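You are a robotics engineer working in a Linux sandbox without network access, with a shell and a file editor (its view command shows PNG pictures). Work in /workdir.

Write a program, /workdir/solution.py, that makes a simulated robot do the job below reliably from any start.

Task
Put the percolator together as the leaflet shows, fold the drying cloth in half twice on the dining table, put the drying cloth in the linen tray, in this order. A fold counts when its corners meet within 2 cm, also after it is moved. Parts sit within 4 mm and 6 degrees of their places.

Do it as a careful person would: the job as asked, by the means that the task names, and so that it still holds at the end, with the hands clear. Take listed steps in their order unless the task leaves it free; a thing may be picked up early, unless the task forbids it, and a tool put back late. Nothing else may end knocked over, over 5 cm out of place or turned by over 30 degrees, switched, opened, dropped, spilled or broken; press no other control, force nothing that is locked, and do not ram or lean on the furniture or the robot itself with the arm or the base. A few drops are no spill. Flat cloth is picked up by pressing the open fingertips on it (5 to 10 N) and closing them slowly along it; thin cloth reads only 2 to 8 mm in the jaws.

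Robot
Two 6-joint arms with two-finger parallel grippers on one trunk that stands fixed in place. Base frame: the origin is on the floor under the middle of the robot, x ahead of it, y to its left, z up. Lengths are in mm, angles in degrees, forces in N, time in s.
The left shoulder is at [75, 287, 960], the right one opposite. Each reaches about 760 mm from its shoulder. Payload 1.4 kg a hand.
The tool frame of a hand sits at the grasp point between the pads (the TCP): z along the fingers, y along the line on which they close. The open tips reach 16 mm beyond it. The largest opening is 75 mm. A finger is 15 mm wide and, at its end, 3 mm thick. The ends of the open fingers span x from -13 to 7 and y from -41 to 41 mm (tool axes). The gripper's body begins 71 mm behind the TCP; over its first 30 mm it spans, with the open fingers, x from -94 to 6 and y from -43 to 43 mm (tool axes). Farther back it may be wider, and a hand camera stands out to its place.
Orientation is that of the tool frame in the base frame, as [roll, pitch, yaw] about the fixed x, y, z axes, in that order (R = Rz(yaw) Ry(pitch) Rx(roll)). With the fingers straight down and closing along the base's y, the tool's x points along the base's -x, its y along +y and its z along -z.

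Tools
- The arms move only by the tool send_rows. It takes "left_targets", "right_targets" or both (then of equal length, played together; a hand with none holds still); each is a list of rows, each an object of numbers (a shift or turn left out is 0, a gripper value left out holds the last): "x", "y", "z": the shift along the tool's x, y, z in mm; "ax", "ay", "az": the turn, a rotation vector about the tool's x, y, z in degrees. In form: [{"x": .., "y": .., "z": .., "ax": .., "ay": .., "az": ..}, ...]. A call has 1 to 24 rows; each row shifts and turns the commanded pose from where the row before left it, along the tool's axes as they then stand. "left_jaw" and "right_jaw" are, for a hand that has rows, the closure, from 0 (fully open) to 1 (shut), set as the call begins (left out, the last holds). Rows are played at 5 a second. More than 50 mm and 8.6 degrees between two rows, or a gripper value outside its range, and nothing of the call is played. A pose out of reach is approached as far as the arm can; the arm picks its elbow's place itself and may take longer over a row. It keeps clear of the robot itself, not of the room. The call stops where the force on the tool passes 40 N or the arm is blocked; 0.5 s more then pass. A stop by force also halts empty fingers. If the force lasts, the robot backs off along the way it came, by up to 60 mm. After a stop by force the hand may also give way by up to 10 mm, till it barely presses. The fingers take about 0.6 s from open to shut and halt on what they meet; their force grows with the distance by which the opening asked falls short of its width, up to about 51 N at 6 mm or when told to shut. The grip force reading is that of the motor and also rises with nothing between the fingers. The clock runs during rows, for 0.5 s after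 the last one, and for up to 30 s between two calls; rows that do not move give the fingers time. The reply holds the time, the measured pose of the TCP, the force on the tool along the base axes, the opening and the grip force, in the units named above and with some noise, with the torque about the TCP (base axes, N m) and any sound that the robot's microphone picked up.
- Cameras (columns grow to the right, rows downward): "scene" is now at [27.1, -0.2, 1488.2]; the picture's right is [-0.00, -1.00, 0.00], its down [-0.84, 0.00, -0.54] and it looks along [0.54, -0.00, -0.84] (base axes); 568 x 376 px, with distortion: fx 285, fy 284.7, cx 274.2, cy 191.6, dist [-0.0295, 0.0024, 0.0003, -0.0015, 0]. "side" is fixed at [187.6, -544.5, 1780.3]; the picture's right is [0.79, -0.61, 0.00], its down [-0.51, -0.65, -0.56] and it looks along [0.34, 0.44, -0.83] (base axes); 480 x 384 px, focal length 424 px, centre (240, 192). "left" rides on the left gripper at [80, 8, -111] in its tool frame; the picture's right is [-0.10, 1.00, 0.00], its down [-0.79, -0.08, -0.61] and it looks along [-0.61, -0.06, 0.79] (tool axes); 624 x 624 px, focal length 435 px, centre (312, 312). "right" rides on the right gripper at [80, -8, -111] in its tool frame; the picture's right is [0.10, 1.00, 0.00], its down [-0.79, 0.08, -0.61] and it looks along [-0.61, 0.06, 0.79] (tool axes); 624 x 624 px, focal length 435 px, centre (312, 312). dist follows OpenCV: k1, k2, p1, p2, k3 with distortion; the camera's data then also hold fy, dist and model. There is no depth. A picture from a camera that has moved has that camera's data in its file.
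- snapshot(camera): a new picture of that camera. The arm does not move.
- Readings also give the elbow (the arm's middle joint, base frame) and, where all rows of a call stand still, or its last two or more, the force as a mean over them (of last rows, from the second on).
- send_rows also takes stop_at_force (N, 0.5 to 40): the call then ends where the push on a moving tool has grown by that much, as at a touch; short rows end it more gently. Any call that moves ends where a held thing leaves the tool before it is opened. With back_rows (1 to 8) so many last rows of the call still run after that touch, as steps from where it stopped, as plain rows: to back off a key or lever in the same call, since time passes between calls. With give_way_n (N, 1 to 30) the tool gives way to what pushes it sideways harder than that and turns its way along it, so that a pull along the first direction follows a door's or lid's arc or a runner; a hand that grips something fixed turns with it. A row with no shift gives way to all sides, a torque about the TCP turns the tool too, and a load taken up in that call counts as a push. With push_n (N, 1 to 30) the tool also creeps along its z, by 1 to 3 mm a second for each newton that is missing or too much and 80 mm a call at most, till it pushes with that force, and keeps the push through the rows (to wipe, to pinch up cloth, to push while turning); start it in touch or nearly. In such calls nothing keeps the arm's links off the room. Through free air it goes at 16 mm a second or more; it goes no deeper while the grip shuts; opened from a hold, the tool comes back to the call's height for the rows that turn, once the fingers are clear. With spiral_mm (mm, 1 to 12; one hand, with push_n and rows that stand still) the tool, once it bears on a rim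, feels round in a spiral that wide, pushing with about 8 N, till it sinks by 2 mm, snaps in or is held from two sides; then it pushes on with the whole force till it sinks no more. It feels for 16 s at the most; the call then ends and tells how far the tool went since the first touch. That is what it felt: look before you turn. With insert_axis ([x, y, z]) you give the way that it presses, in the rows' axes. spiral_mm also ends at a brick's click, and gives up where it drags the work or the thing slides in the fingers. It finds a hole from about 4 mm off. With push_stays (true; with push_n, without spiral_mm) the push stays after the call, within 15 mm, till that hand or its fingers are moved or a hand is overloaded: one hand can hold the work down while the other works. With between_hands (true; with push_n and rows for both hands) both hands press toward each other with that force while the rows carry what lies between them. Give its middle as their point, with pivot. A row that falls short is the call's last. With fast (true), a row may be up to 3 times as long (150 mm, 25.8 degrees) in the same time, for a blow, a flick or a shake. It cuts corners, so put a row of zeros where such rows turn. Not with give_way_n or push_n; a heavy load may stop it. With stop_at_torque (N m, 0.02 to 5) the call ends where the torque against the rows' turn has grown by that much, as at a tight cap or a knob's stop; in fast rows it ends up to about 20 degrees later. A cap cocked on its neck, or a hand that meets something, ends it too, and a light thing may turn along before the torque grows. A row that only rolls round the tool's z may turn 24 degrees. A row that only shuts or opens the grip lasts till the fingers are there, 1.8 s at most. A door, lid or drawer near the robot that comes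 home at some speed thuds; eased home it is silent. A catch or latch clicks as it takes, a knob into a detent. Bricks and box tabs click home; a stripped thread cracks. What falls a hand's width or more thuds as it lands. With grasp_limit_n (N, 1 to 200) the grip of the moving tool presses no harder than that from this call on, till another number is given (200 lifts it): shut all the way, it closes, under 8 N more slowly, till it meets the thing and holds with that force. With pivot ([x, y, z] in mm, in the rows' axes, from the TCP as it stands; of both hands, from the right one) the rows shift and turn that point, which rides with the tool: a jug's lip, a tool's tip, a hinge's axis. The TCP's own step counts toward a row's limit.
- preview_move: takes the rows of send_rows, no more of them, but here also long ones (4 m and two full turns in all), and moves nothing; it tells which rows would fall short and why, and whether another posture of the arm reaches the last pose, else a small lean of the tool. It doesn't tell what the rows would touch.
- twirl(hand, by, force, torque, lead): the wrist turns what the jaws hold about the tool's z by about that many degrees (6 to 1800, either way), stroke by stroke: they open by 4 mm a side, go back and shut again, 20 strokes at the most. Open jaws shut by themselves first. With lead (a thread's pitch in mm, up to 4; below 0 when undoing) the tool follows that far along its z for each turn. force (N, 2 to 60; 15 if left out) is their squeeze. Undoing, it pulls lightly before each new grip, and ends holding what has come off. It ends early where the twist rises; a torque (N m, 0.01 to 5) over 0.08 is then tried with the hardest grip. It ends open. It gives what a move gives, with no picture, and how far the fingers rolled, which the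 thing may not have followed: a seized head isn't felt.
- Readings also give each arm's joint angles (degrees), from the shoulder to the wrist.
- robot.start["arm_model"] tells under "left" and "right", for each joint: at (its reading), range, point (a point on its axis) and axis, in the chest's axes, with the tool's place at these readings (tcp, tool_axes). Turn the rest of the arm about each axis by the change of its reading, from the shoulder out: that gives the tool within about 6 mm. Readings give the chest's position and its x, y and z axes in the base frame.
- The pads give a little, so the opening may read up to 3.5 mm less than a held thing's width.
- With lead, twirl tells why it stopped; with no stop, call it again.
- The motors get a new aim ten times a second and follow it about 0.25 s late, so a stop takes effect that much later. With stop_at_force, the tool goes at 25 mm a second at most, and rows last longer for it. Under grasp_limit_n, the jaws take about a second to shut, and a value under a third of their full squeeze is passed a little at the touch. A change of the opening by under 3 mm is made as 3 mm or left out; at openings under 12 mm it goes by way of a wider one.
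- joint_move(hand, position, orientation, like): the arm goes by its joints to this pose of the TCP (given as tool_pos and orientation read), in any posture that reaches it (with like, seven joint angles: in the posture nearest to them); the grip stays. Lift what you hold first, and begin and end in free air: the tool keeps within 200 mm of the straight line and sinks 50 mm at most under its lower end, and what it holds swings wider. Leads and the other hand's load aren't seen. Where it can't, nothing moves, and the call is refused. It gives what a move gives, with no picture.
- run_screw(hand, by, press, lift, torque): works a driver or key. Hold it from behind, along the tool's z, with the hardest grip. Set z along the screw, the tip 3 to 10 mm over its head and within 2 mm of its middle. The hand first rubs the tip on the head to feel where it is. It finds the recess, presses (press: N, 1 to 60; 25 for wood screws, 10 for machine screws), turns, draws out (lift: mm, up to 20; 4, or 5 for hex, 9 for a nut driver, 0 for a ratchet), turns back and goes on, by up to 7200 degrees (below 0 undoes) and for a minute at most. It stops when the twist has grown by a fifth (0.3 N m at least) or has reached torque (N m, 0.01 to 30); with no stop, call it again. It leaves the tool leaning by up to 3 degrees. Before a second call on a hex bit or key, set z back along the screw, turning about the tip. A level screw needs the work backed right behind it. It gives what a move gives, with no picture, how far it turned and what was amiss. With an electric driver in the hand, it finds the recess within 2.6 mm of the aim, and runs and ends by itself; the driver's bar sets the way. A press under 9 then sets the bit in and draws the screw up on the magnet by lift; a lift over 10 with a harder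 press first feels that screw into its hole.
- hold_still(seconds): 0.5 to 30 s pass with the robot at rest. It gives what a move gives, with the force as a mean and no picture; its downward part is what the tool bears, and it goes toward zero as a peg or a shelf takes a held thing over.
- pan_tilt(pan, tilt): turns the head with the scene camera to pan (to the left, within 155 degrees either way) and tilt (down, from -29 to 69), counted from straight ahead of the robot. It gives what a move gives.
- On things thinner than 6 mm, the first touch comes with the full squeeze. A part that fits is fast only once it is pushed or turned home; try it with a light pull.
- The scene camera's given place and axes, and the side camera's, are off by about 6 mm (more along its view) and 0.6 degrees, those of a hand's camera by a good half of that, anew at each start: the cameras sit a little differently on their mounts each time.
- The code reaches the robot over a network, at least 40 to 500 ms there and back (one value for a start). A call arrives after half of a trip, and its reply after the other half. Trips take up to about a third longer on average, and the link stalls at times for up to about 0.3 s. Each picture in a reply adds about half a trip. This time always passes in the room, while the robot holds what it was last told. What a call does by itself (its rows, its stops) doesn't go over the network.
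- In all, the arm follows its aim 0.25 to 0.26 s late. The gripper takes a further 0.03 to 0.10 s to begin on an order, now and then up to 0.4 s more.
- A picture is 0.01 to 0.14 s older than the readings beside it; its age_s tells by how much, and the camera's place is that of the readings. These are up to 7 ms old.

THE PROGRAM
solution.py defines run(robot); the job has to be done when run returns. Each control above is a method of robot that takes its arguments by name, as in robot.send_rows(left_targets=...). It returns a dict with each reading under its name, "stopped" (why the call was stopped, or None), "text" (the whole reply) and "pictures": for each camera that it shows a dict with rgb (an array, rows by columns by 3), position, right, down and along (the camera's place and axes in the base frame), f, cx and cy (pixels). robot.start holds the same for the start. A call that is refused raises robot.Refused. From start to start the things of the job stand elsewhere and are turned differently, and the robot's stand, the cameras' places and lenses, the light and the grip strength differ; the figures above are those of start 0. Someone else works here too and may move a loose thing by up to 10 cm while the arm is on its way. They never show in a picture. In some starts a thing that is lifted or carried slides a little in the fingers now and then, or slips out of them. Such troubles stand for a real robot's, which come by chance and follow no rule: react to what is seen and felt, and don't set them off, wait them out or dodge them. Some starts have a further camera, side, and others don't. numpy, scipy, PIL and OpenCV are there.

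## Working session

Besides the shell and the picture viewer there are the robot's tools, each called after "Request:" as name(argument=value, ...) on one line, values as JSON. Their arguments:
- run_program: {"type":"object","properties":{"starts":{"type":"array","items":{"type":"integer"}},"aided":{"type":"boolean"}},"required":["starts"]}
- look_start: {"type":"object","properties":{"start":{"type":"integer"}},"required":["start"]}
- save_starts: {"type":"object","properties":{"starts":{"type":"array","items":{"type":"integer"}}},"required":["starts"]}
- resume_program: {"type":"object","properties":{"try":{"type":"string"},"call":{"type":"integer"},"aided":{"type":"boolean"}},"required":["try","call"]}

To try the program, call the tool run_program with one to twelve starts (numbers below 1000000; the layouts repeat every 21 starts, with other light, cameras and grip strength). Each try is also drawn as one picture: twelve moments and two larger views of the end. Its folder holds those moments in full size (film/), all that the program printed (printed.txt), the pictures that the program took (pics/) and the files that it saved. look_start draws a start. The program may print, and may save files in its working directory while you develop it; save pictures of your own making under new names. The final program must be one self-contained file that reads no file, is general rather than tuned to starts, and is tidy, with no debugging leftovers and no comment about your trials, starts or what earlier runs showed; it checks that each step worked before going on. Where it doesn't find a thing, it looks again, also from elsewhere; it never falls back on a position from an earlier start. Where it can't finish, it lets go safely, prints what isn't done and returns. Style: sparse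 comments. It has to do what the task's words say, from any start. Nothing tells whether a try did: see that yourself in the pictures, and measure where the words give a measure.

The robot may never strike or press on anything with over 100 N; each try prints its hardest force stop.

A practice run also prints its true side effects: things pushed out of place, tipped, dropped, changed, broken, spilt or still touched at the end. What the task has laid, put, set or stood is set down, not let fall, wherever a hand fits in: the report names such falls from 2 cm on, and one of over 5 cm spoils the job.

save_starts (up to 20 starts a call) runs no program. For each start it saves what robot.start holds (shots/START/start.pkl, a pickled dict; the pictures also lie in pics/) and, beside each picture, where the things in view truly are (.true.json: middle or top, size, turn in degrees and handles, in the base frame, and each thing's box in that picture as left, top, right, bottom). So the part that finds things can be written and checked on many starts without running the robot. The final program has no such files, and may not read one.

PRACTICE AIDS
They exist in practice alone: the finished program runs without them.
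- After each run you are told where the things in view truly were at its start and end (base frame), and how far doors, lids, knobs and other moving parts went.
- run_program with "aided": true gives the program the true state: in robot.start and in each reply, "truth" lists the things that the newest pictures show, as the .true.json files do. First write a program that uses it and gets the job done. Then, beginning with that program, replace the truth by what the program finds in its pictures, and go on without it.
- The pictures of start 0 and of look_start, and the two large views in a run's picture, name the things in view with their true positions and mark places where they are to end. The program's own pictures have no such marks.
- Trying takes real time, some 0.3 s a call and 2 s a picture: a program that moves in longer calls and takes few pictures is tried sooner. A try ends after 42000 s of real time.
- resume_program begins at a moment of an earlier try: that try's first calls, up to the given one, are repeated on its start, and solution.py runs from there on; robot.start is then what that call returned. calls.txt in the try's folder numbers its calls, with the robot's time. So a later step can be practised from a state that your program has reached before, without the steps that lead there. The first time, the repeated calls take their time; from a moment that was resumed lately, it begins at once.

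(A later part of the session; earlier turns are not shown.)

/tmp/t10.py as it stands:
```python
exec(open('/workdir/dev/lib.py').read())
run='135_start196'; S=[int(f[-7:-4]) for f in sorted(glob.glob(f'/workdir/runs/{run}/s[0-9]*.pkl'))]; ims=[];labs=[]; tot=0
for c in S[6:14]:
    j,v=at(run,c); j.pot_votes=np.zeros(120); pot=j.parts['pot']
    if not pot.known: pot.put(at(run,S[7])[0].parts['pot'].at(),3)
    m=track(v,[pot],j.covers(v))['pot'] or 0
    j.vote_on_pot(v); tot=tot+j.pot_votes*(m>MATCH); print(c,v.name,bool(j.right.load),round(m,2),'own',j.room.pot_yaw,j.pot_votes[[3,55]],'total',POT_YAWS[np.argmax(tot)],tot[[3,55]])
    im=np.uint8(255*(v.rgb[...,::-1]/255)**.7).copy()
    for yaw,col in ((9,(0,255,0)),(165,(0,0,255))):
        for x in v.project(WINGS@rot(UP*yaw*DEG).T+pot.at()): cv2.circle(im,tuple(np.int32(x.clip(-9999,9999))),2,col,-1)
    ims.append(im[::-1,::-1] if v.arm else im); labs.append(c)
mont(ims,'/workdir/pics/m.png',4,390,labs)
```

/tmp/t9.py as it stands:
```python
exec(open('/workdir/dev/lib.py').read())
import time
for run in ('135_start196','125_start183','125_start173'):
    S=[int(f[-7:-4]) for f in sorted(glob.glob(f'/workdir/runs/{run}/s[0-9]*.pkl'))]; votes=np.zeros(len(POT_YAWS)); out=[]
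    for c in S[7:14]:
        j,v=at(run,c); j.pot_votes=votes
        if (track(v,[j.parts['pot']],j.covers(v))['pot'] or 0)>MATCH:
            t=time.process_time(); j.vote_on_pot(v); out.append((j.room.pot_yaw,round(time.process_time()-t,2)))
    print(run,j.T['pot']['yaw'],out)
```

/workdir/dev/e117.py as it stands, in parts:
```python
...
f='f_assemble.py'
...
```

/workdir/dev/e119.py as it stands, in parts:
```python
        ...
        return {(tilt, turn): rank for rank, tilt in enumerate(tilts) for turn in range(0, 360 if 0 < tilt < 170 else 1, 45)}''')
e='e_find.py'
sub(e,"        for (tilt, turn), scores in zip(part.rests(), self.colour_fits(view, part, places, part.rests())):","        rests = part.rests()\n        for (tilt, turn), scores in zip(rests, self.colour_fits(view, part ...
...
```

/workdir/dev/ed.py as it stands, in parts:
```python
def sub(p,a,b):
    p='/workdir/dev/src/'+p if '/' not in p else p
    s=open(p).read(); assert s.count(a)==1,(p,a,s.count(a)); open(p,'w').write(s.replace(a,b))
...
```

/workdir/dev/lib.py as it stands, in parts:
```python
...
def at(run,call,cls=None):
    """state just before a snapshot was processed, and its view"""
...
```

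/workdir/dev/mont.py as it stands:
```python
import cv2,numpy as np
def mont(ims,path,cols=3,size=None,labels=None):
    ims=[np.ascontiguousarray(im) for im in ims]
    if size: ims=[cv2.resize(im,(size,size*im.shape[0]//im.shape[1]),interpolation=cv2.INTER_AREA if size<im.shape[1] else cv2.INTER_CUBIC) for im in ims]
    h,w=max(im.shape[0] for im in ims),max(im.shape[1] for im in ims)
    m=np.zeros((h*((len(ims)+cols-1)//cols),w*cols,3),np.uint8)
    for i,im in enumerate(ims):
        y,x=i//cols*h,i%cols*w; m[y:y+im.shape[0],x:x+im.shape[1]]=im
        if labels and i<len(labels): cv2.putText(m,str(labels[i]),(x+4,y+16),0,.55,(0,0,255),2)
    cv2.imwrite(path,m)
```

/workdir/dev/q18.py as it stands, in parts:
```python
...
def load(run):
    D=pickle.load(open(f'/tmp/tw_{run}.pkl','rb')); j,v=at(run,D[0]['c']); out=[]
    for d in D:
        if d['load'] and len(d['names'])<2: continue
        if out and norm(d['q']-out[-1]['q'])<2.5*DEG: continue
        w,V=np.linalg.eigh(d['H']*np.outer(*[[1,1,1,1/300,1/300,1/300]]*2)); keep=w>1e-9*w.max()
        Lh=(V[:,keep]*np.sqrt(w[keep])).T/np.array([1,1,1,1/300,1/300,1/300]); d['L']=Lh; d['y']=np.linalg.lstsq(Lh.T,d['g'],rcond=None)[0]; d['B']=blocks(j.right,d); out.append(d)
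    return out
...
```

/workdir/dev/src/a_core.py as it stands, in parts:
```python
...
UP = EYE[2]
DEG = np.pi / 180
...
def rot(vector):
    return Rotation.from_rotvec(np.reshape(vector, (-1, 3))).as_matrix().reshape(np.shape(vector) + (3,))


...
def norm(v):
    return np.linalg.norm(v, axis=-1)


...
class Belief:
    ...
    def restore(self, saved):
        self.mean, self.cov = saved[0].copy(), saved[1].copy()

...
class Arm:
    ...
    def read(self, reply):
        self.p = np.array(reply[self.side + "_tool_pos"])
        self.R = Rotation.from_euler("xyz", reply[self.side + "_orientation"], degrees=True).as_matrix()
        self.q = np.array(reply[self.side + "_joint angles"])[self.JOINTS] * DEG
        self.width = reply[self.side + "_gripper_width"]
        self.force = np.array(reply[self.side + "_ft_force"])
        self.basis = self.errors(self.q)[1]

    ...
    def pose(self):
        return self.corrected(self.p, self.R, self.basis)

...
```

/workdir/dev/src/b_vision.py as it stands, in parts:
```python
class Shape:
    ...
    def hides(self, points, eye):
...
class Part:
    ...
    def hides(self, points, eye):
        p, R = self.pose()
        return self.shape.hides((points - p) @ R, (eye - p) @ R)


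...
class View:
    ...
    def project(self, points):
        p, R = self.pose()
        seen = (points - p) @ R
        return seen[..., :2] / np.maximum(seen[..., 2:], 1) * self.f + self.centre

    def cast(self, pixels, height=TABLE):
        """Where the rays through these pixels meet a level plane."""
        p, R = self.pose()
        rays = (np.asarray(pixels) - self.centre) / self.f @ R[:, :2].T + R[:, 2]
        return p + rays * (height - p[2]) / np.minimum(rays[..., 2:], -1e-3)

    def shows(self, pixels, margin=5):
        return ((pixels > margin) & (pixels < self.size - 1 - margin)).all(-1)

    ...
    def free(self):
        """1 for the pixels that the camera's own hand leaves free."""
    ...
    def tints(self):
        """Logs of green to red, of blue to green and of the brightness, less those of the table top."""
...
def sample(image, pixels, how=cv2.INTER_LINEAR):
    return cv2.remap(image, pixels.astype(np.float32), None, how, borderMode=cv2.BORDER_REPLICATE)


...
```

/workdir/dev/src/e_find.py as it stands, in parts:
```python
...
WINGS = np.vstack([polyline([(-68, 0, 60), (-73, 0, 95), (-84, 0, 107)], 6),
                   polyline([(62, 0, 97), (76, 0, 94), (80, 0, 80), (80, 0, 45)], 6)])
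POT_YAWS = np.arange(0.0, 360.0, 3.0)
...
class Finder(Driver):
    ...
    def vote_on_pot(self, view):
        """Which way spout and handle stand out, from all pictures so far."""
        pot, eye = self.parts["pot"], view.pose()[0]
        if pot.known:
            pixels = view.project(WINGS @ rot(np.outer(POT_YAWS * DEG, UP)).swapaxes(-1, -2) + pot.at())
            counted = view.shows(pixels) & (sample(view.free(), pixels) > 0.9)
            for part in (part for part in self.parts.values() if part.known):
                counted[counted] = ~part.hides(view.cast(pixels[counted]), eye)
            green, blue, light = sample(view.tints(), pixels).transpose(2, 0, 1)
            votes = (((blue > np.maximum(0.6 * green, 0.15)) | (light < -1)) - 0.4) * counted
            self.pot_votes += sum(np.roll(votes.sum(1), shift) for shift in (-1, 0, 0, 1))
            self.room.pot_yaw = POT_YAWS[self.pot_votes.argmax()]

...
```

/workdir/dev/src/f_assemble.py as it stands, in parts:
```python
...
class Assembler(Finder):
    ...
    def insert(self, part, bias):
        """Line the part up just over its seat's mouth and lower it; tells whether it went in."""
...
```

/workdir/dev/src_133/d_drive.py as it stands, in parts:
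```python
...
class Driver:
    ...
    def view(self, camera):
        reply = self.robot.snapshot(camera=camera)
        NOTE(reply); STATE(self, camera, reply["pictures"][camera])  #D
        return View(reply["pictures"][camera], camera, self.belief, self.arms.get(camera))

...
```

```bash
cd /workdir && sed -n 395,500p dev/src/b_vision.py; ls -la /tmp/potviews.pkl /tmp/potsamples.pkl; python3 - <<'E'
import pickle,collections
R=pickle.load(open('/tmp/potviews.pkl','rb'))
print(len(R),collections.Counter(r[0] for r in R))
E
ls dev/q3[3-7].py; cat dev/q34.py
```

```text
class View:
    """One picture, with its camera's pose as it is believed to be."""

    def __init__(self, picture, name, belief, arm=None):
        self.name, self.belief, self.arm = name, belief, arm
        self.f, self.centre = picture["f"], np.array([picture["cx"], picture["cy"]]) - 0.5
        self.given, self.rgb = picture_pose(picture), np.asarray(picture["rgb"], np.uint8)
        if "dist" in picture:
            lens = np.array([[self.f, 0, self.centre[0]], [0, picture.get("fy", self.f), self.centre[1]], [0, 0, 1]])
            ideal = np.array([[self.f, 0, self.centre[0]], [0, self.f, self.centre[1]], [0, 0, 1]])
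            maps = cv2.initUndistortRectifyMap(lens, np.array(picture["dist"], float), EYE, ideal,
                                               self.rgb.shape[1::-1], cv2.CV_32FC1)
            self.rgb = cv2.remap(self.rgb, *maps, cv2.INTER_CUBIC, borderMode=cv2.BORDER_REPLICATE)
        self.size = np.array(self.rgb.shape[1::-1])
        self.image = cv2.GaussianBlur(np.sqrt(self.rgb.astype(np.float32) + 8) * 16, (0, 0), 0.7)
        self.maps = {}
        if arm:
            arm.R = self.given[1] @ arm.mount[1].T
            arm.p = self.given[0] - arm.R @ arm.mount[0]
            belief.reset(arm.side + " play", 0, arm.PLAY)
        elif name not in belief.index:
            belief.reset(name, 0, [5, 5, 8] + [0.6 * DEG] * 3)

    def pose(self):
        if self.arm:
            (p, R), error = self.arm.pose(), self.belief[self.name + " mount"]
            return p + R @ (self.arm.mount[0] + error[:3]), R @ rot(error[3:]) @ self.arm.mount[1]
        (p, R), error = self.given, self.belief[self.name]
        return p + R @ error[:3], R @ rot(error[3:])

    def twist(self):
        if self.arm:
            own = twists(self.pose()[0], self.arm.pose()[1])
            return self.arm.twist() + self.belief.place(self.name + " mount", own)
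        return self.belief.place(self.name, twists(*self.pose()))

    def project(self, points):
        p, R = self.pose()
        seen = (points - p) @ R
        return seen[..., :2] / np.maximum(seen[..., 2:], 1) * self.f + self.centre

    def cast(self, pixels, height=TABLE):
        """Where the rays through these pixels meet a level plane."""
        p, R = self.pose()
        rays = (np.asarray(pixels) - self.centre) / self.f @ R[:, :2].T + R[:, 2]
        return p + rays * (height - p[2]) / np.minimum(rays[..., 2:], -1e-3)

    def shows(self, pixels, margin=5):
        return ((pixels > margin) & (pixels < self.size - 1 - margin)).all(-1)

    def motion(self, points):
        """How the pixels of these points move per unit of twist: n x 2 x 6."""
        p, R = self.pose()
        seen = (points - p) @ R
        depth = np.maximum(seen[:, 2], 1)[:, None, None]
        shift = (R.T[:2] - seen[:, :2, None] / depth * R[:, 2]) * self.f / depth
        return np.concatenate([shift, np.cross(points[:, None], shift)], -1)

    def free(self):
        """1 for the pixels that the camera's own hand leaves free."""
        if "free" not in self.maps:
            pixels = grid(*(np.arange(4.0, size, 8) for size in self.size))
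            hidden = np.zeros(pixels.shape[:2], bool)
            if self.arm:
                hidden = Fingers(self.arm).hides(self.cast(pixels.reshape(-1, 2)), self.pose()[0]).reshape(hidden.shape)
            self.maps["free"] = cv2.resize(cv2.erode(np.float32(~hidden.T), None), tuple(map(int, self.size)))
        return self.maps["free"]

    def tints(self):
        """Logs of green to red, of blue to green and of the brightness, less those of the table top."""
        if "tints" not in self.maps:
            r, g, b = np.log(cv2.GaussianBlur(self.rgb.astype(np.float32) + 8, (0, 0), 0.7)).transpose(2, 0, 1)
            tints, wood = np.dstack([g - r, b - g, (r + g + b) / 3]), np.array([-0.04, -0.08, 5.1])
            pixels = self.project(grid(np.arange(290, 660, 8), np.arange(-380, 560, 8), [TABLE]).reshape(1, -1, 3))
            seen = sample(tints, pixels)[self.shows(pixels) & (sample(self.free(), pixels) > 0.9)]
            seen = seen[(np.abs(seen - wood) < [0.2, 0.25, 0.8]).all(1)]
            self.maps["tints"] = tints - np.float32(np.median(np.vstack([seen, [wood] * 20]), 0))
        return self.maps["tints"]

    def likeness(self, name):
        """How much each pixel has this thing's colour, from 0 to 1."""
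        tint, spread = np.float32(TINTS[name])
        return np.exp(-0.5 * np.square((self.tints() - tint) / spread).sum(2))

    def teal(self):
        green, blue, _ = self.tints().transpose(2, 0, 1)
        return cv2.morphologyEx(np.uint8((green > 0.42) & (blue < 0.5 * green + 0.05)), cv2.MORPH_OPEN, np.ones((2, 2)))

    def cloth(self, height=TABLE + 2, covers=()):
        """The points of the cloth's dark stripes, taken to lie at this height, less those that things mirror."""
        points = self.cast(np.argwhere(self.teal())[:, ::-1], height)
        for cover in covers:
            points = points[~cover.hides(points, self.pose()[0])]
        return points

    def match(self, tone, marks, places, yaws, floor):
        """For each place and yaw: how well a tone picture follows the signs of the marks, from -1 to 1."""
        points, signs = marks
        pixels = self.project(places[:, None] + points @ rot(np.multiply.outer(yaws * DEG, UP)).swapaxes(-1, -2))
        values, weights = sample(np.dstack([tone, self.free()]), pixels).transpose(2, 0, 1)
        weights = weights * self.shows(pixels, 1)
        shares = [weights[:, signs == sign].mean(1) + 1e-6 for sign in (1, -1)]
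        high, low = ((values * weights)[:, signs == sign].mean(1) / share for sign, share in zip((1, -1), shares))
        scatter = (np.square(values - np.where(signs > 0, high[:, None], low[:, None])) * weights).mean(1)
        contrast = (high - low) / np.sqrt((high - low) ** 2 + 4 * scatter + floor ** 2)
        return contrast * np.clip(2 * np.minimum(*shares) - 0.4, 0, 1)
-rw-r--r-- 1 agent agent 117706363 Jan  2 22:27 /tmp/potsamples.pkl
-rw-r--r-- 1 agent agent 364860140 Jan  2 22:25 /tmp/potviews.pkl
2213 Counter({'125_start175': 64, '125_start172': 63, '119_start152': 62, '119_start151': 61, '124_start159': 61, '125_start176': 61, '119_start150': 60, '119_start154': 60, '124_start164': 60, '125_start174': 60, '119_start148': 59, '119_start156': 59, '125_start171': 59, '119_start155': 58, '124_start169': 58, '135_start196': 58, '124_start165': 57, '124_start167': 57, '125_start173': 57, '125_start179': 57, '119_start149': 56, '119_start153': 56, '124_start163': 56, '124_start158': 55, '135_start204': 55, '119_start147': 54, '124_start161': 54, '124_start168': 54, '125_start177': 54, '124_start160': 53, '124_start166': 53, '125_start178': 52, '125_start170': 51, '135_start202': 51, '124_start162': 50, '119_start157': 49, '125_start183': 47, '135_start198': 47, '125_start181': 44, '119_start158': 31})
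dev/q33.py
dev/q34.py
dev/q35.py
dev/q36.py
dev/q37.py
exec(open('/workdir/dev/lib.py').read())
R=pickle.load(open('/tmp/potviews.pkl','rb')); G=grid(np.arange(-110,111,1.),[0],np.arange(0,130,1.))[:,0]; A=np.zeros(G.shape[:2]+(3,)); N=np.zeros(G.shape[:2])
for run,a,yaw,b in R[::2]:
    j,v=at(run,a); j.belief.restore(b); pot=j.parts['pot']; pot.known=True
    eye=v.pose()[0]; off=abs((heading(pot.at()-eye)-yaw+90)%180-90)
    if off<18: continue
    P=G@rot(UP*yaw*DEG).T+pot.at(); px=v.project(P); c=v.shows(px)&(sample(v.free(),px)>.9)
    for o in j.covers(v):
        if o.name!='fingers' if hasattr(o,'name') else False: c[c]=~o.hides(v.cast(px[c]),eye)
    A+=sample(np.float32(v.rgb),px)*c[...,None]; N+=c
im=np.uint8(A/np.maximum(N,1)[...,None]).transpose(1,0,2)[::-1,:,::-1]; im=cv2.resize(im,None,fx=6,fy=6)
for x in range(-100,101,20): cv2.line(im,((x+110)*6,0),((x+110)*6,780),(0,255,0),1); cv2.putText(im,str(x),((x+110)*6,14),0,.5,(0,0,255))
for z in range(20,130,20): cv2.line(im,(0,(129-z)*6),(1326,(129-z)*6),(0,255,0),1); cv2.putText(im,str(z),(0,(129-z)*6),0,.5,(0,0,255))
cv2.imwrite('/workdir/pics/m.png',im); print(N.max())
```

```bash
cd /workdir && cat > dev/q38.py <<'E'
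exec(open('/workdir/dev/lib.py').read())
from multiprocessing import Pool
R=pickle.load(open('/tmp/potviews.pkl','rb'))
def one(x):
    run,a,yaw,b=x
    j,v=at(run,a); j.belief.restore(b); pot=j.parts['pot']; pot.known=True; eye=v.pose()[0]
    P=WINGS@rot(np.outer(POT_YAWS*DEG,UP)).swapaxes(-1,-2)+pot.at(); px=v.project(P); c=v.shows(px)&(sample(v.free(),px)>.9)
    back=v.cast(px)
    for o in j.parts.values():
        if o.known: c[c]=~o.hides(back[c],eye)
    leaf=j.room.leaflet.hides(back.reshape(-1,3),eye).reshape(c.shape) if j.room.leaflet else np.zeros(c.shape,bool)
    return run,a,yaw,v.name,c,np.float16(sample(v.tints(),px)),np.float32(back[...,:2]),pot.at(),eye,leaf,bool(j.right.load)
with Pool(2) as p: O=p.map(one,R)
pickle.dump(O,open('/tmp/potsamples2.pkl','wb'))
E
time python3 dev/q38.py
cat > dev/q39.py <<'E'
exec(open('/workdir/dev/lib.py').read())
O=pickle.load(open('/tmp/potsamples2.pkl','rb'))
def ev(name,f):
    E={}; V={}; M={}
    for o in O:
        run,a,yaw,cam,c,t,back,pot,eye,leaf,ld=o
        if ld: continue
        V[run]=V.get(run,np.zeros(120))+f(c,np.float32(t),back,pot,eye,leaf,cam); v=2*V[run]+np.roll(V[run],1)+np.roll(V[run],-1)
        err=(POT_YAWS-yaw+90)%180-90
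        E.setdefault(run,[]).append(err[v.argmax()]); M.setdefault(run,[]).append(v[abs(err)<=6].max()-v[abs(err)>15].max())
    h=np.concatenate([x[1:] for x in E.values()]); m={r[-3:]:round(min(x[1:]),1) for r,x in M.items()}
    print(name,'mean %.1f sd %.1f max %.0f >6: %.3f'%(h.mean(),h.std(),abs(h).max(),(abs(h)>6).mean()),'margins',sorted(m.items(),key=lambda x:x[1])[:6])
mark=lambda t:((t[...,1]>np.maximum(0.6*t[...,0],0.15))|(t[...,2]<-1))-0.4
ev('now',lambda c,t,b,p,e,l,cam:(mark(t)*c).sum(1))
for d in (120,160,200,260,350):
    ev(f'near {d}',lambda c,t,b,p,e,l,cam:(mark(t)*c*(norm(b-p[:2])<d)).sum(1))
    ev(f'near {d} leaf',lambda c,t,b,p,e,l,cam:(mark(t)*c*(norm(b-p[:2])<d)*~l).sum(1))
E
python3 dev/q39.py
```

```text
now mean -0.3 sd 1.4 max 4 >6: 0.000 margins [('196', 3.0), ('175', 17.2), ('163', 22.8), ('174', 23.0), ('149', 26.6), ('161', 30.4)]
near 120 mean 0.0 sd 2.6 max 6 >6: 0.000 margins [('149', 6.4), ('158', 9.2), ('163', 9.2), ('160', 19.2), ('196', 19.2), ('166', 23.2)]
near 120 leaf mean 0.0 sd 2.6 max 6 >6: 0.000 margins [('149', 6.4), ('158', 9.2), ('163', 9.2), ('160', 19.2), ('196', 19.2), ('166', 23.2)]
near 160 mean 0.0 sd 1.5 max 6 >6: 0.000 margins [('163', 8.2), ('196', 16.4), ('149', 19.2), ('160', 19.6), ('174', 21.2), ('162', 24.2)]
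near 160 leaf mean 0.0 sd 1.5 max 6 >6: 0.000 margins [('163', 8.2), ('196', 16.4), ('149', 19.2), ('160', 19.6), ('174', 21.2), ('162', 24.2)]
near 200 mean -0.3 sd 1.4 max 4 >6: 0.000 margins [('175', 17.2), ('163', 22.8), ('174', 23.0), ('149', 26.6), ('196', 28.6), ('161', 30.4)]
near 200 leaf mean -0.3 sd 1.4 max 4 >6: 0.000 margins [('175', 17.2), ('163', 22.8), ('174', 23.4), ('149', 26.6), ('196', 28.6), ('161', 30.4)]
near 260 mean -0.3 sd 1.4 max 4 >6: 0.000 margins [('175', 17.2), ('163', 22.8), ('174', 23.0), ('149', 26.6), ('196', 28.6), ('161', 30.4)]
near 260 leaf mean -0.3 sd 1.4 max 4 >6: 0.000 margins [('175', 17.2), ('163', 22.8), ('174', 23.4), ('149', 26.6), ('196', 28.6), ('161', 30.4)]
near 350 mean -0.3 sd 1.4 max 4 >6: 0.000 margins [('196', 12.6), ('175', 17.2), ('163', 22.8), ('174', 23.0), ('149', 26.6), ('161', 30.4)]
near 350 leaf mean -0.3 sd 1.4 max 4 >6: 0.000 margins [('196', 12.6), ('175', 17.2), ('163', 22.8), ('174', 23.4), ('149', 26.6), ('161', 30.4)]
real	0m45.347s
user	1m19.410s
sys	0m8.438s
```

```bash
cd /workdir && python3 - <<'E'
import sys; sys.path.insert(0,'/workdir/dev')
from ed import *
sub('e_find.py','''            counted = view.shows(pixels) & (sample(view.free(), pixels) > 0.9)
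            for part in (part for part in self.parts.values() if part.known):
                counted[counted] = ~part.hides(view.cast(pixels[counted]), eye)
''','''            behind = view.cast(pixels)
            counted = view.shows(pixels) & (sample(view.free(), pixels) > 0.9) & (norm(behind - pot.at()) < 230)
            for part in (part for part in self.parts.values() if part.known):
                counted[counted] = ~part.hides(behind[counted], eye)
''')
sub('e_find.py','"""Which way spout and handle stand out, from all pictures so far."""','"""Which way spout and handle stand out against the table top, from all pictures so far."""')
E
cat dev/ed.py | head -20; python3 /tmp/t9.py; python3 /tmp/t10.py; python3 dev/build.py final && python3 dev/lint.py
```

```text
def sub(p,a,b):
    p='/workdir/dev/src/'+p if '/' not in p else p
    s=open(p).read(); assert s.count(a)==1,(p,a,s.count(a)); open(p,'w').write(s.replace(a,b))
def cut(p,a,z,b):
    """replace from the start of a up to (not including) z"""
    p='/workdir/dev/src/'+p if '/' not in p else p
    s=open(p).read(); assert s.count(a)==1,(p,a,s.count(a)); i=s.index(a); k=s.index(z,i+1) if z else len(s); open(p,'w').write(s[:i]+b+s[k:])
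135_start196 8.0 [(9.0, 0.04), (9.0, 0.03), (9.0, 0.03), (9.0, 0.04), (9.0, 0.03), (9.0, 0.03), (9.0, 0.04)]
125_start183 12.0 [(15.0, 0.03), (12.0, 0.03), (12.0, 0.03), (12.0, 0.04)]
125_start173 -6.0 [(354.0, 0.04), (354.0, 0.03), (354.0, 0.02)]
15 scene False 0.85 own 12.0 [15.6 -6.4] total 12.0 [15.6 -6.4]
17 right False 0.92 own 9.0 [ 3.4 -8.4] total 9.0 [ 19.  -14.8]
19 right False 0.99 own 0.0 [0. 0.] total 9.0 [ 19.  -14.8]
21 right False 0.99 own 165.0 [0.  0.8] total 9.0 [ 19. -14.]
24 right False 0.99 own 189.0 [0. 0.] total 9.0 [ 19. -14.]
26 right False 1.0 own 0.0 [0. 0.] total 9.0 [ 19. -14.]
28 right False 0.99 own 0.0 [0. 0.] total 9.0 [ 19. -14.]
32 right True 0.99 own 189.0 [0. 0.] total 9.0 [ 19. -14.]
2163 lines
479 edges unused {'step', 'eye'} undefined set() shadows set()
625 edges unused {'step', 'eye'} undefined set() shadows set()
never used: ['run', '__getitem__']
```

Request:
run_program(starts=[208,209,210,211,212,213,214,215,216,217,218,219])

```text
start 208: the program ran to its end; ended at 597 s after 336 calls; force stops 0; side effects: none; picture: runs/136_start208/film.png
truly, at the start (base frame, mm): coffee pot middle [526.0, -344.0, 807.0], turned 17.0 degrees; pump stem middle [431.0, -492.0, 815.0], turned 76.0 degrees; copper spring middle [631.0, -187.0, 760.0], turned 167.0 degrees; coffee filter cup middle [322.0, -528.0, 770.0], turned -69.0 degrees; spreader plate middle [339.0, -305.0, 757.0], turned -98.0 degrees; coffee pot lid middle [626.0, -494.0, 773.0], turned -91.0 degrees; amber knob middle [329.0, -422.0, 765.0], turned -71.0 degrees; drying cloth middle [458.0, -64.0, 751.0], its own corners [[320.0, -275.0, 751.0], [601.0, -264.0, 751.0], [590.0, 139.0, 751.0], [309.0, 127.0, 751.0]], 100% lying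 open; dining table top [571.0, -70.0, 750.0], turned -90.0 degrees; linen tray top [527.0, 277.0, 757.0], turned -95.0 degrees; linen tray middle [527.0, 277.0, 765.0], turned -95.0 degrees
truly, at the end (base frame, mm): coffee pot middle [526.0, -344.0, 807.0], turned 17.0 degrees; pump stem middle [529.0, -343.0, 819.0], turned 98.0 degrees; copper spring middle [530.0, -343.0, 815.0], turned 150.0 degrees; coffee filter cup middle [529.0, -343.0, 845.0], turned -34.0 degrees; spreader plate middle [528.0, -343.0, 872.0], turned -102.0 degrees; coffee pot lid middle [528.0, -343.0, 881.0], turned -78.0 degrees; amber knob middle [528.0, -343.0, 910.0], turned -51.0 degrees; drying cloth middle [519.0, 291.0, 762.0], its own corners [[623.0, 346.0, 758.0], [613.0, 350.0, 760.0], [618.0, 348.0, 761.0], [617.0, 350.0, 762.0]], 27% lying open; dining table top [571.0, -70.0, 750.0], turned -90.0 degrees; linen tray top [527.0, 277.0, 757.0], turned -95.0 degrees
Done.

start 209: the program ran to its end; ended at 611 s after 320 calls; force stops 0; side effects: none; picture: runs/136_start209/film.png
truly, at the start (base frame, mm): coffee pot middle [496.0, -326.0, 807.0], turned 2.0 degrees; pump stem middle [479.0, -459.0, 815.0], turned -103.0 degrees; copper spring middle [572.0, -228.0, 760.0], turned 54.0 degrees; coffee filter cup middle [353.0, -439.0, 770.0], turned 122.0 degrees; spreader plate middle [340.0, -262.0, 757.0], turned -155.0 degrees; coffee pot lid middle [723.0, -344.0, 773.0], turned 106.0 degrees; amber knob middle [336.0, -357.0, 765.0], turned 110.0 degrees; drying cloth middle [475.0, -9.0, 751.0], its own corners [[326.0, -214.0, 751.0], [608.0, -216.0, 751.0], [617.0, 187.0, 751.0], [335.0, 189.0, 751.0]], 100% lying open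; dining table top [571.0, -20.0, 750.0], turned -90.0 degrees; linen tray top [539.0, 365.0, 757.0], turned -66.0 degrees
truly, at the end (base frame, mm): coffee pot middle [496.0, -326.0, 807.0], turned 2.0 degrees; pump stem middle [497.0, -326.0, 819.0], turned -86.0 degrees; copper spring middle [498.0, -326.0, 815.0], turned 42.0 degrees; coffee filter cup middle [498.0, -326.0, 845.0], turned 144.0 degrees; spreader plate middle [497.0, -326.0, 872.0], turned -163.0 degrees; coffee pot lid middle [497.0, -326.0, 881.0], turned 97.0 degrees; amber knob middle [497.0, -326.0, 910.0], turned 148.0 degrees; drying cloth middle [520.0, 381.0, 762.0], its own corners [[590.0, 477.0, 758.0], [582.0, 477.0, 760.0], [582.0, 473.0, 762.0], [581.0, 475.0, 763.0]], 27% lying open; dining table top [571.0, -20.0, 750.0], turned -90.0 degrees; linen tray top [539.0, 365.0, 757.0], turned -66.0 degrees
Done.

start 210: the program ran to its end; ended at 726 s after 422 calls; force stops 0; side effects: none; picture: runs/136_start210/film.png
truly, at the start (base frame, mm): coffee pot middle [544.0, -252.0, 807.0], turned 20.0 degrees; pump stem middle [502.0, -402.0, 815.0], turned -65.0 degrees; copper spring middle [732.0, -223.0, 760.0], turned 150.0 degrees; coffee filter cup middle [314.0, -327.0, 770.0], turned -10.0 degrees; spreader plate middle [393.0, -233.0, 757.0], turned -92.0 degrees; coffee pot lid middle [647.0, -412.0, 773.0], turned -112.0 degrees; amber knob middle [399.0, -338.0, 765.0], turned 63.0 degrees; drying cloth middle [493.0, 45.0, 751.0], its own corners [[339.0, -155.0, 751.0], [619.0, -165.0, 751.0], [641.0, 237.0, 751.0], [359.0, 247.0, 751.0]], 100% lying open; dining table top [571.0, 30.0, 750.0], turned -90.0 degrees; linen tray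 top [539.0, 421.0, 757.0], turned -98.0 degrees
truly, at the end (base frame, mm): coffee pot middle [544.0, -252.0, 807.0], turned 20.0 degrees; pump stem middle [546.0, -252.0, 819.0], turned -47.0 degrees; copper spring middle [547.0, -252.0, 815.0], turned 119.0 degrees; coffee filter cup middle [547.0, -252.0, 845.0], turned 171.0 degrees; spreader plate middle [547.0, -252.0, 872.0], turned -115.0 degrees; coffee pot lid middle [545.0, -252.0, 881.0], turned -96.0 degrees; amber knob middle [545.0, -252.0, 910.0], turned 85.0 degrees; drying cloth middle [534.0, 443.0, 762.0], its own corners [[639.0, 496.0, 758.0], [629.0, 500.0, 760.0], [630.0, 499.0, 761.0], [629.0, 503.0, 763.0]], 27% lying open; dining table top [571.0, 30.0, 750.0], turned -90.0 degrees; linen tray top [539.0, 421.0, 757.0], turned -98.0 degrees; linen tray middle [539.0, 421.0, 765.0], turned -98.0 degrees
Setback: the spring slipped out.
Setback: the cup slipped out.
Setback: the right arm was stopped on its way: stopped in row 7 (right hand): the held thing left the tool; the commanded pose is now the measured one.
Setback: the cup is not where it was.
Done.

start 211: the program ran to its end; ended at 491 s after 316 calls; force stops 0; side effects: none; picture: runs/136_start211/film.png
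truly, at the start (base frame, mm): coffee pot middle [507.0, -254.0, 807.0], turned 1.0 degrees; pump stem middle [470.0, -411.0, 815.0], turned -105.0 degrees; copper spring middle [635.0, -153.0, 760.0], turned -149.0 degrees; coffee filter cup middle [356.0, -335.0, 770.0], turned -121.0 degrees; spreader plate middle [315.0, -232.0, 757.0], turned -161.0 degrees; coffee pot lid middle [706.0, -316.0, 773.0], turned -22.0 degrees; amber knob middle [565.0, -398.0, 765.0], turned -72.0 degrees; drying cloth middle [446.0, 39.0, 751.0], its own corners [[295.0, -163.0, 751.0], [576.0, -169.0, 751.0], [591.0, 233.0, 751.0], [309.0, 239.0, 751.0]], 100% lying open; dining table top [571.0, 30.0, 750.0], turned -90.0 degrees; linen tray top [465.0, 404.0, 757.0], turned -74.0 degrees
truly, at the end (base frame, mm): coffee pot middle [507.0, -254.0, 807.0], turned 1.0 degrees; pump stem middle [508.0, -254.0, 819.0], turned -83.0 degrees; copper spring middle [509.0, -254.0, 815.0], turned -149.0 degrees; coffee filter cup middle [508.0, -254.0, 845.0], turned -108.0 degrees; spreader plate middle [508.0, -254.0, 872.0], turned -170.0 degrees; coffee pot lid middle [507.0, -254.0, 881.0], turned -14.0 degrees; amber knob middle [507.0, -254.0, 910.0], turned -54.0 degrees; drying cloth middle [448.0, 418.0, 762.0], its own corners [[524.0, 506.0, 758.0], [518.0, 506.0, 760.0], [516.0, 506.0, 761.0], [520.0, 507.0, 763.0]], 27% lying open; dining table top [571.0, 30.0, 750.0], turned -90.0 degrees; linen tray top [465.0, 404.0, 757.0], turned -74.0 degrees; linen tray middle [465.0, 404.0, 765.0], turned -74.0 degrees
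Done.

start 212: the program ran to its end; ended at 465 s after 336 calls; force stops 0; side effects: none; picture: runs/136_start212/film.png
truly, at the start (base frame, mm): coffee pot middle [456.0, -267.0, 807.0], turned -1.0 degrees; pump stem middle [338.0, -400.0, 815.0], turned 165.0 degrees; copper spring middle [645.0, -360.0, 760.0], turned 36.0 degrees; coffee filter cup middle [234.0, -426.0, 770.0], turned -76.0 degrees; spreader plate middle [266.0, -219.0, 757.0], turned 1.0 degrees; coffee pot lid middle [470.0, -401.0, 773.0], turned -155.0 degrees; amber knob middle [236.0, -337.0, 765.0], turned 2.0 degrees; drying cloth middle [375.0, 41.0, 751.0], its own corners [[226.0, -164.0, 751.0], [508.0, -166.0, 751.0], [517.0, 237.0, 751.0], [235.0, 239.0, 751.0]], 100% lying open; dining table top [471.0, 30.0, 750.0], turned -90.0 degrees; linen tray top [417.0, 411.0, 757.0], turned -99.0 degrees; leaflet middle [666.0, 38.0, 883.0], turned -87.0 degrees
truly, at the end (base frame, mm): coffee pot middle [455.0, -268.0, 807.0], turned 1.0 degrees; pump stem middle [458.0, -269.0, 819.0], turned -170.0 degrees; copper spring middle [459.0, -269.0, 815.0], turned 41.0 degrees; coffee filter cup middle [459.0, -269.0, 845.0], turned -35.0 degrees; spreader plate middle [459.0, -269.0, 872.0], turned -46.0 degrees; coffee pot lid middle [457.0, -268.0, 881.0], turned -132.0 degrees; amber knob middle [457.0, -269.0, 910.0], turned 79.0 degrees; drying cloth middle [413.0, 427.0, 762.0], its own corners [[520.0, 471.0, 758.0], [513.0, 475.0, 760.0], [512.0, 478.0, 761.0], [510.0, 483.0, 762.0]], 27% lying open; dining table top [471.0, 30.0, 750.0], turned -90.0 degrees; linen tray top [417.0, 411.0, 757.0], turned -99.0 degrees; linen tray middle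 [417.0, 411.0, 765.0], turned -99.0 degrees
Done.

start 213: the program ran to its end; ended at 480 s after 346 calls; force stops 0; side effects: none; picture: runs/136_start213/film.png
truly, at the start (base frame, mm): coffee pot middle [438.0, -211.0, 807.0], turned -1.0 degrees; pump stem middle [419.0, -343.0, 815.0], turned 17.0 degrees; copper spring middle [367.0, -132.0, 760.0], turned 58.0 degrees; coffee filter cup middle [307.0, -347.0, 770.0], turned -134.0 degrees; spreader plate middle [263.0, -163.0, 757.0], turned 56.0 degrees; coffee pot lid middle [620.0, -271.0, 773.0], turned -24.0 degrees; amber knob middle [297.0, -271.0, 765.0], turned -108.0 degrees; drying cloth middle [425.0, 91.0, 751.0], its own corners [[276.0, -114.0, 751.0], [558.0, -116.0, 751.0], [567.0, 287.0, 751.0], [285.0, 289.0, 751.0]], 100% lying open; dining table top [521.0, 80.0, 750.0], turned -90.0 degrees; linen tray top [541.0, 474.0, 757.0], turned -89.0 degrees
truly, at the end (base frame, mm): coffee pot middle [438.0, -211.0, 807.0], turned -1.0 degrees; pump stem middle [439.0, -211.0, 819.0], turned 38.0 degrees; copper spring middle [439.0, -211.0, 815.0], turned 18.0 degrees; coffee filter cup middle [439.0, -211.0, 845.0], turned -109.0 degrees; spreader plate middle [439.0, -212.0, 872.0], turned 16.0 degrees; coffee pot lid middle [439.0, -211.0, 881.0], turned -13.0 degrees; amber knob middle [439.0, -210.0, 910.0], turned -62.0 degrees; drying cloth middle [535.0, 500.0, 762.0], its own corners [[636.0, 565.0, 758.0], [624.0, 568.0, 760.0], [622.0, 561.0, 761.0], [623.0, 569.0, 763.0]], 27% lying open; dining table top [521.0, 80.0, 750.0], turned -90.0 degrees; linen tray top [541.0, 474.0, 757.0], turned -89.0 degrees; linen tray middle [541.0, 474.0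, 765.0], turned -89.0 degrees
Done.

start 214: the program ran to its end; ended at 613 s after 323 calls; force stops 0; side effects: none; picture: runs/136_start214/film.png
truly, at the start (base frame, mm): coffee pot middle [443.0, -278.0, 807.0], turned 8.0 degrees; pump stem middle [507.0, -398.0, 815.0], turned -179.0 degrees; copper spring middle [290.0, -318.0, 760.0], turned 38.0 degrees; coffee filter cup middle [314.0, -401.0, 770.0], turned -95.0 degrees; spreader plate middle [288.0, -234.0, 757.0], turned 104.0 degrees; coffee pot lid middle [664.0, -326.0, 773.0], turned -96.0 degrees; amber knob middle [641.0, -231.0, 765.0], turned 152.0 degrees; drying cloth middle [458.0, 44.0, 751.0], its own corners [[315.0, -164.0, 751.0], [595.0, -158.0, 751.0], [595.0, 243.0, 751.0], [314.0, 239.0, 751.0]], 100% lying open; dining table top [521.0, 30.0, 750.0], turned -90.0 degrees; linen tray top [436.0, 393.0, 757.0], turned -105.0 degrees; linen tray middle [436.0, 393.0, 765.0], turned -105.0 degrees
truly, at the end (base frame, mm): coffee pot middle [443.0, -278.0, 807.0], turned 8.0 degrees; pump stem middle [444.0, -278.0, 819.0], turned -163.0 degrees; copper spring middle [445.0, -278.0, 815.0], turned 87.0 degrees; coffee filter cup middle [443.0, -278.0, 845.0], turned -71.0 degrees; spreader plate middle [444.0, -278.0, 872.0], turned 81.0 degrees; coffee pot lid middle [444.0, -278.0, 881.0], turned -91.0 degrees; amber knob middle [444.0, -278.0, 910.0], turned 119.0 degrees; drying cloth middle [439.0, 409.0, 762.0], its own corners [[553.0, 440.0, 758.0], [546.0, 444.0, 760.0], [544.0, 445.0, 761.0], [544.0, 448.0, 763.0]], 27% lying open; dining table top [521.0, 30.0, 750.0], turned -90.0 degrees; linen tray top [436.0, 393.0, 757.0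], turned -105.0 degrees; linen tray middle [436.0, 393.0, 765.0], turned -105.0 degrees
Done.

start 215: the program ran to its end; ended at 512 s after 306 calls; force stops 0; side effects: none; picture: runs/136_start215/film.png
truly, at the start (base frame, mm): coffee pot middle [438.0, -215.0, 807.0], turned -6.0 degrees; pump stem middle [495.0, -369.0, 815.0], turned -104.0 degrees; copper spring middle [374.0, -349.0, 760.0], turned -15.0 degrees; coffee filter cup middle [296.0, -333.0, 770.0], turned -115.0 degrees; spreader plate middle [278.0, -228.0, 757.0], turned -151.0 degrees; coffee pot lid middle [723.0, -226.0, 773.0], turned -28.0 degrees; amber knob middle [619.0, -134.0, 765.0], turned -70.0 degrees; drying cloth middle [411.0, 92.0, 751.0], its own corners [[243.0, -97.0, 751.0], [523.0, -127.0, 751.0], [571.0, 273.0, 751.0], [291.0, 303.0, 751.0]], 100% lying open; dining table top [521.0, 80.0, 750.0], turned -90.0 degrees; linen tray top [425.0, 466.0, 757.0], turned -83.0 degrees
truly, at the end (base frame, mm): coffee pot middle [438.0, -215.0, 807.0], turned -6.0 degrees; pump stem middle [439.0, -215.0, 819.0], turned -83.0 degrees; copper spring middle [440.0, -215.0, 815.0], turned 8.0 degrees; coffee filter cup middle [439.0, -215.0, 845.0], turned -93.0 degrees; spreader plate middle [440.0, -215.0, 872.0], turned 144.0 degrees; coffee pot lid middle [439.0, -216.0, 881.0], turned -23.0 degrees; amber knob middle [439.0, -216.0, 910.0], turned -55.0 degrees; drying cloth middle [415.0, 482.0, 762.0], its own corners [[510.0, 549.0, 758.0], [501.0, 552.0, 760.0], [510.0, 545.0, 760.0], [510.0, 547.0, 762.0]], 26% lying open; dining table top [521.0, 80.0, 750.0], turned -90.0 degrees; linen tray top [425.0, 466.0, 757.0], turned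 -83.0 degrees; linen tray middle [425.0, 466.0, 765.0], turned -83.0 degrees
Done.

start 216: the program ran to its end; ended at 453 s after 324 calls; force stops 0; side effects: none; picture: runs/136_start216/film.png
truly, at the start (base frame, mm): coffee pot middle [487.0, -236.0, 807.0], turned 3.0 degrees; pump stem middle [512.0, -406.0, 815.0], turned 93.0 degrees; copper spring middle [496.0, -329.0, 760.0], turned 169.0 degrees; coffee filter cup middle [375.0, -390.0, 770.0], turned 106.0 degrees; spreader plate middle [342.0, -212.0, 757.0], turned 168.0 degrees; coffee pot lid middle [645.0, -381.0, 773.0], turned 155.0 degrees; amber knob middle [322.0, -305.0, 765.0], turned 36.0 degrees; drying cloth middle [475.0, 41.0, 751.0], its own corners [[326.0, -164.0, 751.0], [608.0, -166.0, 751.0], [617.0, 237.0, 751.0], [335.0, 239.0, 751.0]], 100% lying open; dining table top [571.0, 30.0, 750.0], turned -90.0 degrees; linen tray top [556.0, 380.0, 757.0], turned -96.0 degrees
truly, at the end (base frame, mm): coffee pot middle [487.0, -236.0, 807.0], turned 3.0 degrees; pump stem middle [488.0, -235.0, 819.0], turned 115.0 degrees; copper spring middle [489.0, -235.0, 815.0], turned 167.0 degrees; coffee filter cup middle [489.0, -236.0, 845.0], turned 131.0 degrees; spreader plate middle [489.0, -236.0, 872.0], turned 122.0 degrees; coffee pot lid middle [489.0, -236.0, 881.0], turned 172.0 degrees; amber knob middle [489.0, -236.0, 910.0], turned 56.0 degrees; drying cloth middle [554.0, 393.0, 761.0], its own corners [[658.0, 446.0, 758.0], [651.0, 450.0, 759.0], [656.0, 441.0, 761.0], [658.0, 444.0, 763.0]], 28% lying open; dining table top [571.0, 30.0, 750.0], turned -90.0 degrees; linen tray top [556.0, 380.0, 757.0], turned -96.0 degrees
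Done.

start 217: the program ran to its end; ended at 492 s after 314 calls; force stops 0; side effects: none; picture: runs/136_start217/film.png
truly, at the start (base frame, mm): coffee pot middle [507.0, -241.0, 807.0], turned 8.0 degrees; pump stem middle [419.0, -374.0, 815.0], turned -141.0 degrees; copper spring middle [511.0, -331.0, 760.0], turned -95.0 degrees; coffee filter cup middle [290.0, -418.0, 770.0], turned 31.0 degrees; spreader plate middle [337.0, -225.0, 757.0], turned -59.0 degrees; coffee pot lid middle [678.0, -346.0, 773.0], turned -96.0 degrees; amber knob middle [310.0, -342.0, 765.0], turned -154.0 degrees; drying cloth middle [425.0, 41.0, 751.0], its own corners [[276.0, -164.0, 751.0], [558.0, -166.0, 751.0], [567.0, 237.0, 751.0], [285.0, 239.0, 751.0]], 100% lying open; dining table top [521.0, 30.0, 750.0], turned -90.0 degrees; linen tray top [513.0, 429.0, 757.0], turned -82.0 degrees
truly, at the end (base frame, mm): coffee pot middle [507.0, -241.0, 807.0], turned 8.0 degrees; pump stem middle [508.0, -241.0, 819.0], turned -122.0 degrees; copper spring middle [509.0, -241.0, 815.0], turned -83.0 degrees; coffee filter cup middle [509.0, -241.0, 845.0], turned 67.0 degrees; spreader plate middle [508.0, -241.0, 872.0], turned -86.0 degrees; coffee pot lid middle [509.0, -241.0, 881.0], turned -84.0 degrees; amber knob middle [509.0, -241.0, 910.0], turned -136.0 degrees; drying cloth middle [502.0, 444.0, 762.0], its own corners [[594.0, 517.0, 758.0], [585.0, 520.0, 760.0], [587.0, 513.0, 762.0], [590.0, 514.0, 763.0]], 26% lying open; dining table top [521.0, 30.0, 750.0], turned -90.0 degrees; linen tray top [513.0, 429.0, 757.0], turned -82.0 degrees; linen tray middle [513.0, 429.0, 765.0], turned -82.0 degrees
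Done.

start 218: the program ran to its end; ended at 644 s after 353 calls; force stops 0; side effects: none; picture: runs/136_start218/film.png
truly, at the start (base frame, mm): coffee pot middle [490.0, -292.0, 807.0], turned 0.0 degrees; pump stem middle [509.0, -425.0, 815.0], turned -64.0 degrees; copper spring middle [624.0, -312.0, 760.0], turned 56.0 degrees; coffee filter cup middle [337.0, -428.0, 770.0], turned -3.0 degrees; spreader plate middle [353.0, -271.0, 757.0], turned -86.0 degrees; coffee pot lid middle [744.0, -415.0, 773.0], turned -176.0 degrees; amber knob middle [342.0, -354.0, 765.0], turned -100.0 degrees; drying cloth middle [452.0, -20.0, 751.0], its own corners [[303.0, -224.0, 751.0], [584.0, -227.0, 751.0], [595.0, 175.0, 751.0], [313.0, 179.0, 751.0]], 100% lying open; dining table top [571.0, -20.0, 750.0], turned -90.0 degrees; linen tray top [471.0, 368.0, 757.0], turned -84.0 degrees
truly, at the end (base frame, mm): coffee pot middle [490.0, -292.0, 807.0], turned 0.0 degrees; pump stem middle [493.0, -292.0, 819.0], turned -50.0 degrees; copper spring middle [493.0, -292.0, 815.0], turned 126.0 degrees; coffee filter cup middle [493.0, -292.0, 845.0], turned 24.0 degrees; spreader plate middle [494.0, -292.0, 872.0], turned -69.0 degrees; coffee pot lid middle [491.0, -292.0, 881.0], turned -165.0 degrees; amber knob middle [491.0, -292.0, 910.0], turned -88.0 degrees; drying cloth middle [461.0, 381.0, 762.0], its own corners [[557.0, 445.0, 758.0], [549.0, 447.0, 759.0], [553.0, 448.0, 761.0], [556.0, 448.0, 763.0]], 26% lying open; dining table top [571.0, -20.0, 750.0], turned -90.0 degrees; linen tray top [471.0, 368.0, 757.0], turned -84.0 degrees; linen tray middle [471.0, 368.0, 765.0], turned -84.0 degrees
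Done.

start 219: the program ran to its end; ended at 588 s after 365 calls; force stops 0; side effects: none; picture: runs/136_start219/film.png
truly, at the start (base frame, mm): coffee pot middle [454.0, -232.0, 807.0], turned 1.0 degrees; pump stem middle [410.0, -376.0, 815.0], turned -79.0 degrees; copper spring middle [705.0, -376.0, 760.0], turned 97.0 degrees; coffee filter cup middle [659.0, -264.0, 770.0], turned -146.0 degrees; spreader plate middle [306.0, -292.0, 757.0], turned -115.0 degrees; coffee pot lid middle [537.0, -380.0, 773.0], turned -87.0 degrees; amber knob middle [322.0, -377.0, 765.0], turned -147.0 degrees; drying cloth middle [451.0, 44.0, 751.0], its own corners [[290.0, -150.0, 751.0], [570.0, -171.0, 751.0], [605.0, 230.0, 751.0], [325.0, 251.0, 751.0]], 100% lying open; dining table top [521.0, 30.0, 750.0], turned -90.0 degrees; linen tray top [528.0, 390.0, 757.0], turned -79.0 degrees
truly, at the end (base frame, mm): coffee pot middle [455.0, -232.0, 807.0], turned 2.0 degrees; pump stem middle [458.0, -232.0, 819.0], turned -56.0 degrees; copper spring middle [457.0, -231.0, 815.0], turned 74.0 degrees; coffee filter cup middle [458.0, -232.0, 845.0], turned -149.0 degrees; spreader plate middle [459.0, -232.0, 872.0], turned -103.0 degrees; coffee pot lid middle [457.0, -231.0, 881.0], turned -67.0 degrees; amber knob middle [457.0, -231.0, 910.0], turned -120.0 degrees; drying cloth middle [516.0, 406.0, 762.0], its own corners [[601.0, 481.0, 758.0], [594.0, 482.0, 760.0], [601.0, 479.0, 760.0], [604.0, 482.0, 760.0]], 27% lying open; dining table top [521.0, 30.0, 750.0], turned -90.0 degrees; linen tray top [527.0, 390.0, 757.0], turned -79.0 degrees; linen tray middle [527.0, 390.0, 765.0], turned -79.0 degrees
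Done.
```

```bash
cd /workdir && cmp solution.py runs/136_start219/solution.py && echo same && cp solution.py dev/solution_136.py && cp -r dev/src dev/src_136; ls runs/136_start208 runs/136_start208/film; python3 - <<'E'
import numpy as np, itertools
C={208:[[623,346,758],[613,350,760],[618,348,761],[617,350,762]],209:[[590,477,758],[582,477,760],[582,473,762],[581,475,763]],210:[[639,496,758],[629,500,760],[630,499,761],[629,503,763]],211:[[524,506,758],[518,506,760],[516,506,761],[520,507,763]],212:[[520,471,758],[513,475,760],[512,478,761],[510,483,762]],213:[[636,565,758],[624,568,760],[622,561,761],[623,569,763]],214:[[553,440,758],[546,444,760],[544,445,761],[544,448,763]],215:[[510,549,758],[501,552,760],[510,545,760],[510,547,762]],216:[[658,446,758],[651,450,759],[656,441,761],[658,444,763]],217:[[594,517,758],[585,520,760],[587,513,762],[590,514,763]],218:[[557,445,758],[549,447,759],[553,448,761],[556,448,763]],219:[[601,481,758],[594,482,760],[601,479,760],[604,482,760]]}
# pot, stem, spring, cup, plate, lid, knob
P={208:[(526,-344),(529,-343),(530,-343),(529,-343),(528,-343),(528,-343),(528,-343)],209:[(496,-326),(497,-326),(498,-326),(498,-326),(497,-326),(497,-326),(497,-326)],210:[(544,-252),(546,-252),(547,-252),(547,-252),(547,-252),(545,-252),(545,-252)],211:[(507,-254),(508,-254),(509,-254),(508,-254),(508,-254),(507,-254),(507,-254)],212:[(455,-268),(458,-269),(459,-269),(459,-269),(459,-269),(457,-268),(457,-269)],213:[(438,-211),(439,-211),(439,-211),(439,-211),(439,-212),(439,-211),(439,-210)],214:[(443,-278),(444,-278),(445,-278),(443,-278),(444,-278),(444,-278),(444,-278)],215:[(438,-215),(439,-215),(440,-215),(439,-215),(440,-215),(439,-216),(439,-216)],216:[(487,-236),(488,-235),(489,-235),(489,-236),(489,-236),(489,-236),(489,-236)],217:[(507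,-241),(508,-241),(509,-241),(509,-241),(508,-241),(509,-241),(509,-241)],218:[(490,-292),(493,-292),(493,-292),(493,-292),(494,-292),(491,-292),(491,-292)],219:[(455,-232),(458,-232),(457,-231),(458,-232),(459,-232),(457,-231),(457,-231)]}
off=np.mean([np.subtract(p[5],p[0]) for p in P.values()],0); print('lid (seated in the rim) less pot box middle',off)
for s in C:
    c=np.array(C[s]); p=np.array(P[s],float)
    print(s,'corners %.1f'%max(np.linalg.norm(a-b) for a,b in itertools.combinations(c,2)),'parts off axis %.1f'%np.linalg.norm(p[1:]-p[0]-off,axis=1).max())
E
grep -n "#" solution.py | head -40; grep -nE "open\(|pickle|truth|imwrite|LOG|SHOW|PAR\(" solution.py
```

```text
same
runs/136_start208:
calls.txt
film
film.png
pics
printed.txt
solution.py

runs/136_start208/film:
00_0s.png
01_32s.png
02_57s.png
03_93s.png
04_117s.png
05_165s.png
06_210s.png
07_294s.png
08_359s.png
09_499s.png
10_561s.png
11_597s.png
lid (seated in the rim) less pot box middle [1.33333333 0.08333333]
208 corners 11.0 parts off axis 2.8
209 corners 10.5 parts off axis 0.7
210 corners 13.2 parts off axis 1.7
211 corners 8.5 parts off axis 1.3
212 corners 16.1 parts off axis 2.9
213 corners 14.9 parts off axis 1.1
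214 corners 13.0 parts off axis 1.3
215 corners 11.4 parts off axis 1.1
216 corners 10.5 parts off axis 1.1
217 corners 9.7 parts off axis 0.7
218 corners 8.3 parts off axis 2.7
219 corners 10.0 parts off axis 2.7
120:    ERRORS = np.r_[np.array([0.9, 0.3, 0.35, 4.0, 2.4, 2.2]) * DEG,      # zero points
121:                   np.array([0.05, 0.04, 0.27, 0.9, 0.5]) * DEG,         # sag per N m
122:                   np.full(5, 0.15 * DEG),                               # backlash
123:                   20, 6, 3.5, 0.4 * DEG, 0.6 * DEG,                     # place of the base
124:                   0.8, 0.8, 0.8,                                        # link lengths
125:                   4, 4, 4,                                              # drift as the elbow straightens
126:                   1.2, 1.2, 1.2, np.full(3, 0.3 * DEG)]                 # seat of the hand
127:    SOFTNESS = np.array([0.7, 0.72, 0.75, 4.8, 4.3, 4.5]) * DEG           # give per N m
149:        # Over the middle of the table, the readings are off by degrees but only by a few millimetres.
333:# Mean and spread of each thing's colour, as View.tints counts it.
346:# Per part that can topple: the tilts at which it comes to rest, the likeliest first; the height and the width at
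347:# which it is then taken; and the tilt from which it stands up by itself.
831:        # A body may look a little thicker or thinner than it is, which must not be taken for depth.
963:        # A load goes straight up to its height before it goes sideways.
1321:# Per part: the height of the fingertips on it and its width there; the heights of its foot over the table where it
1322:# meets what takes it and where it is seated; how far over its seat it may be let go; what takes it, and its play there.
```

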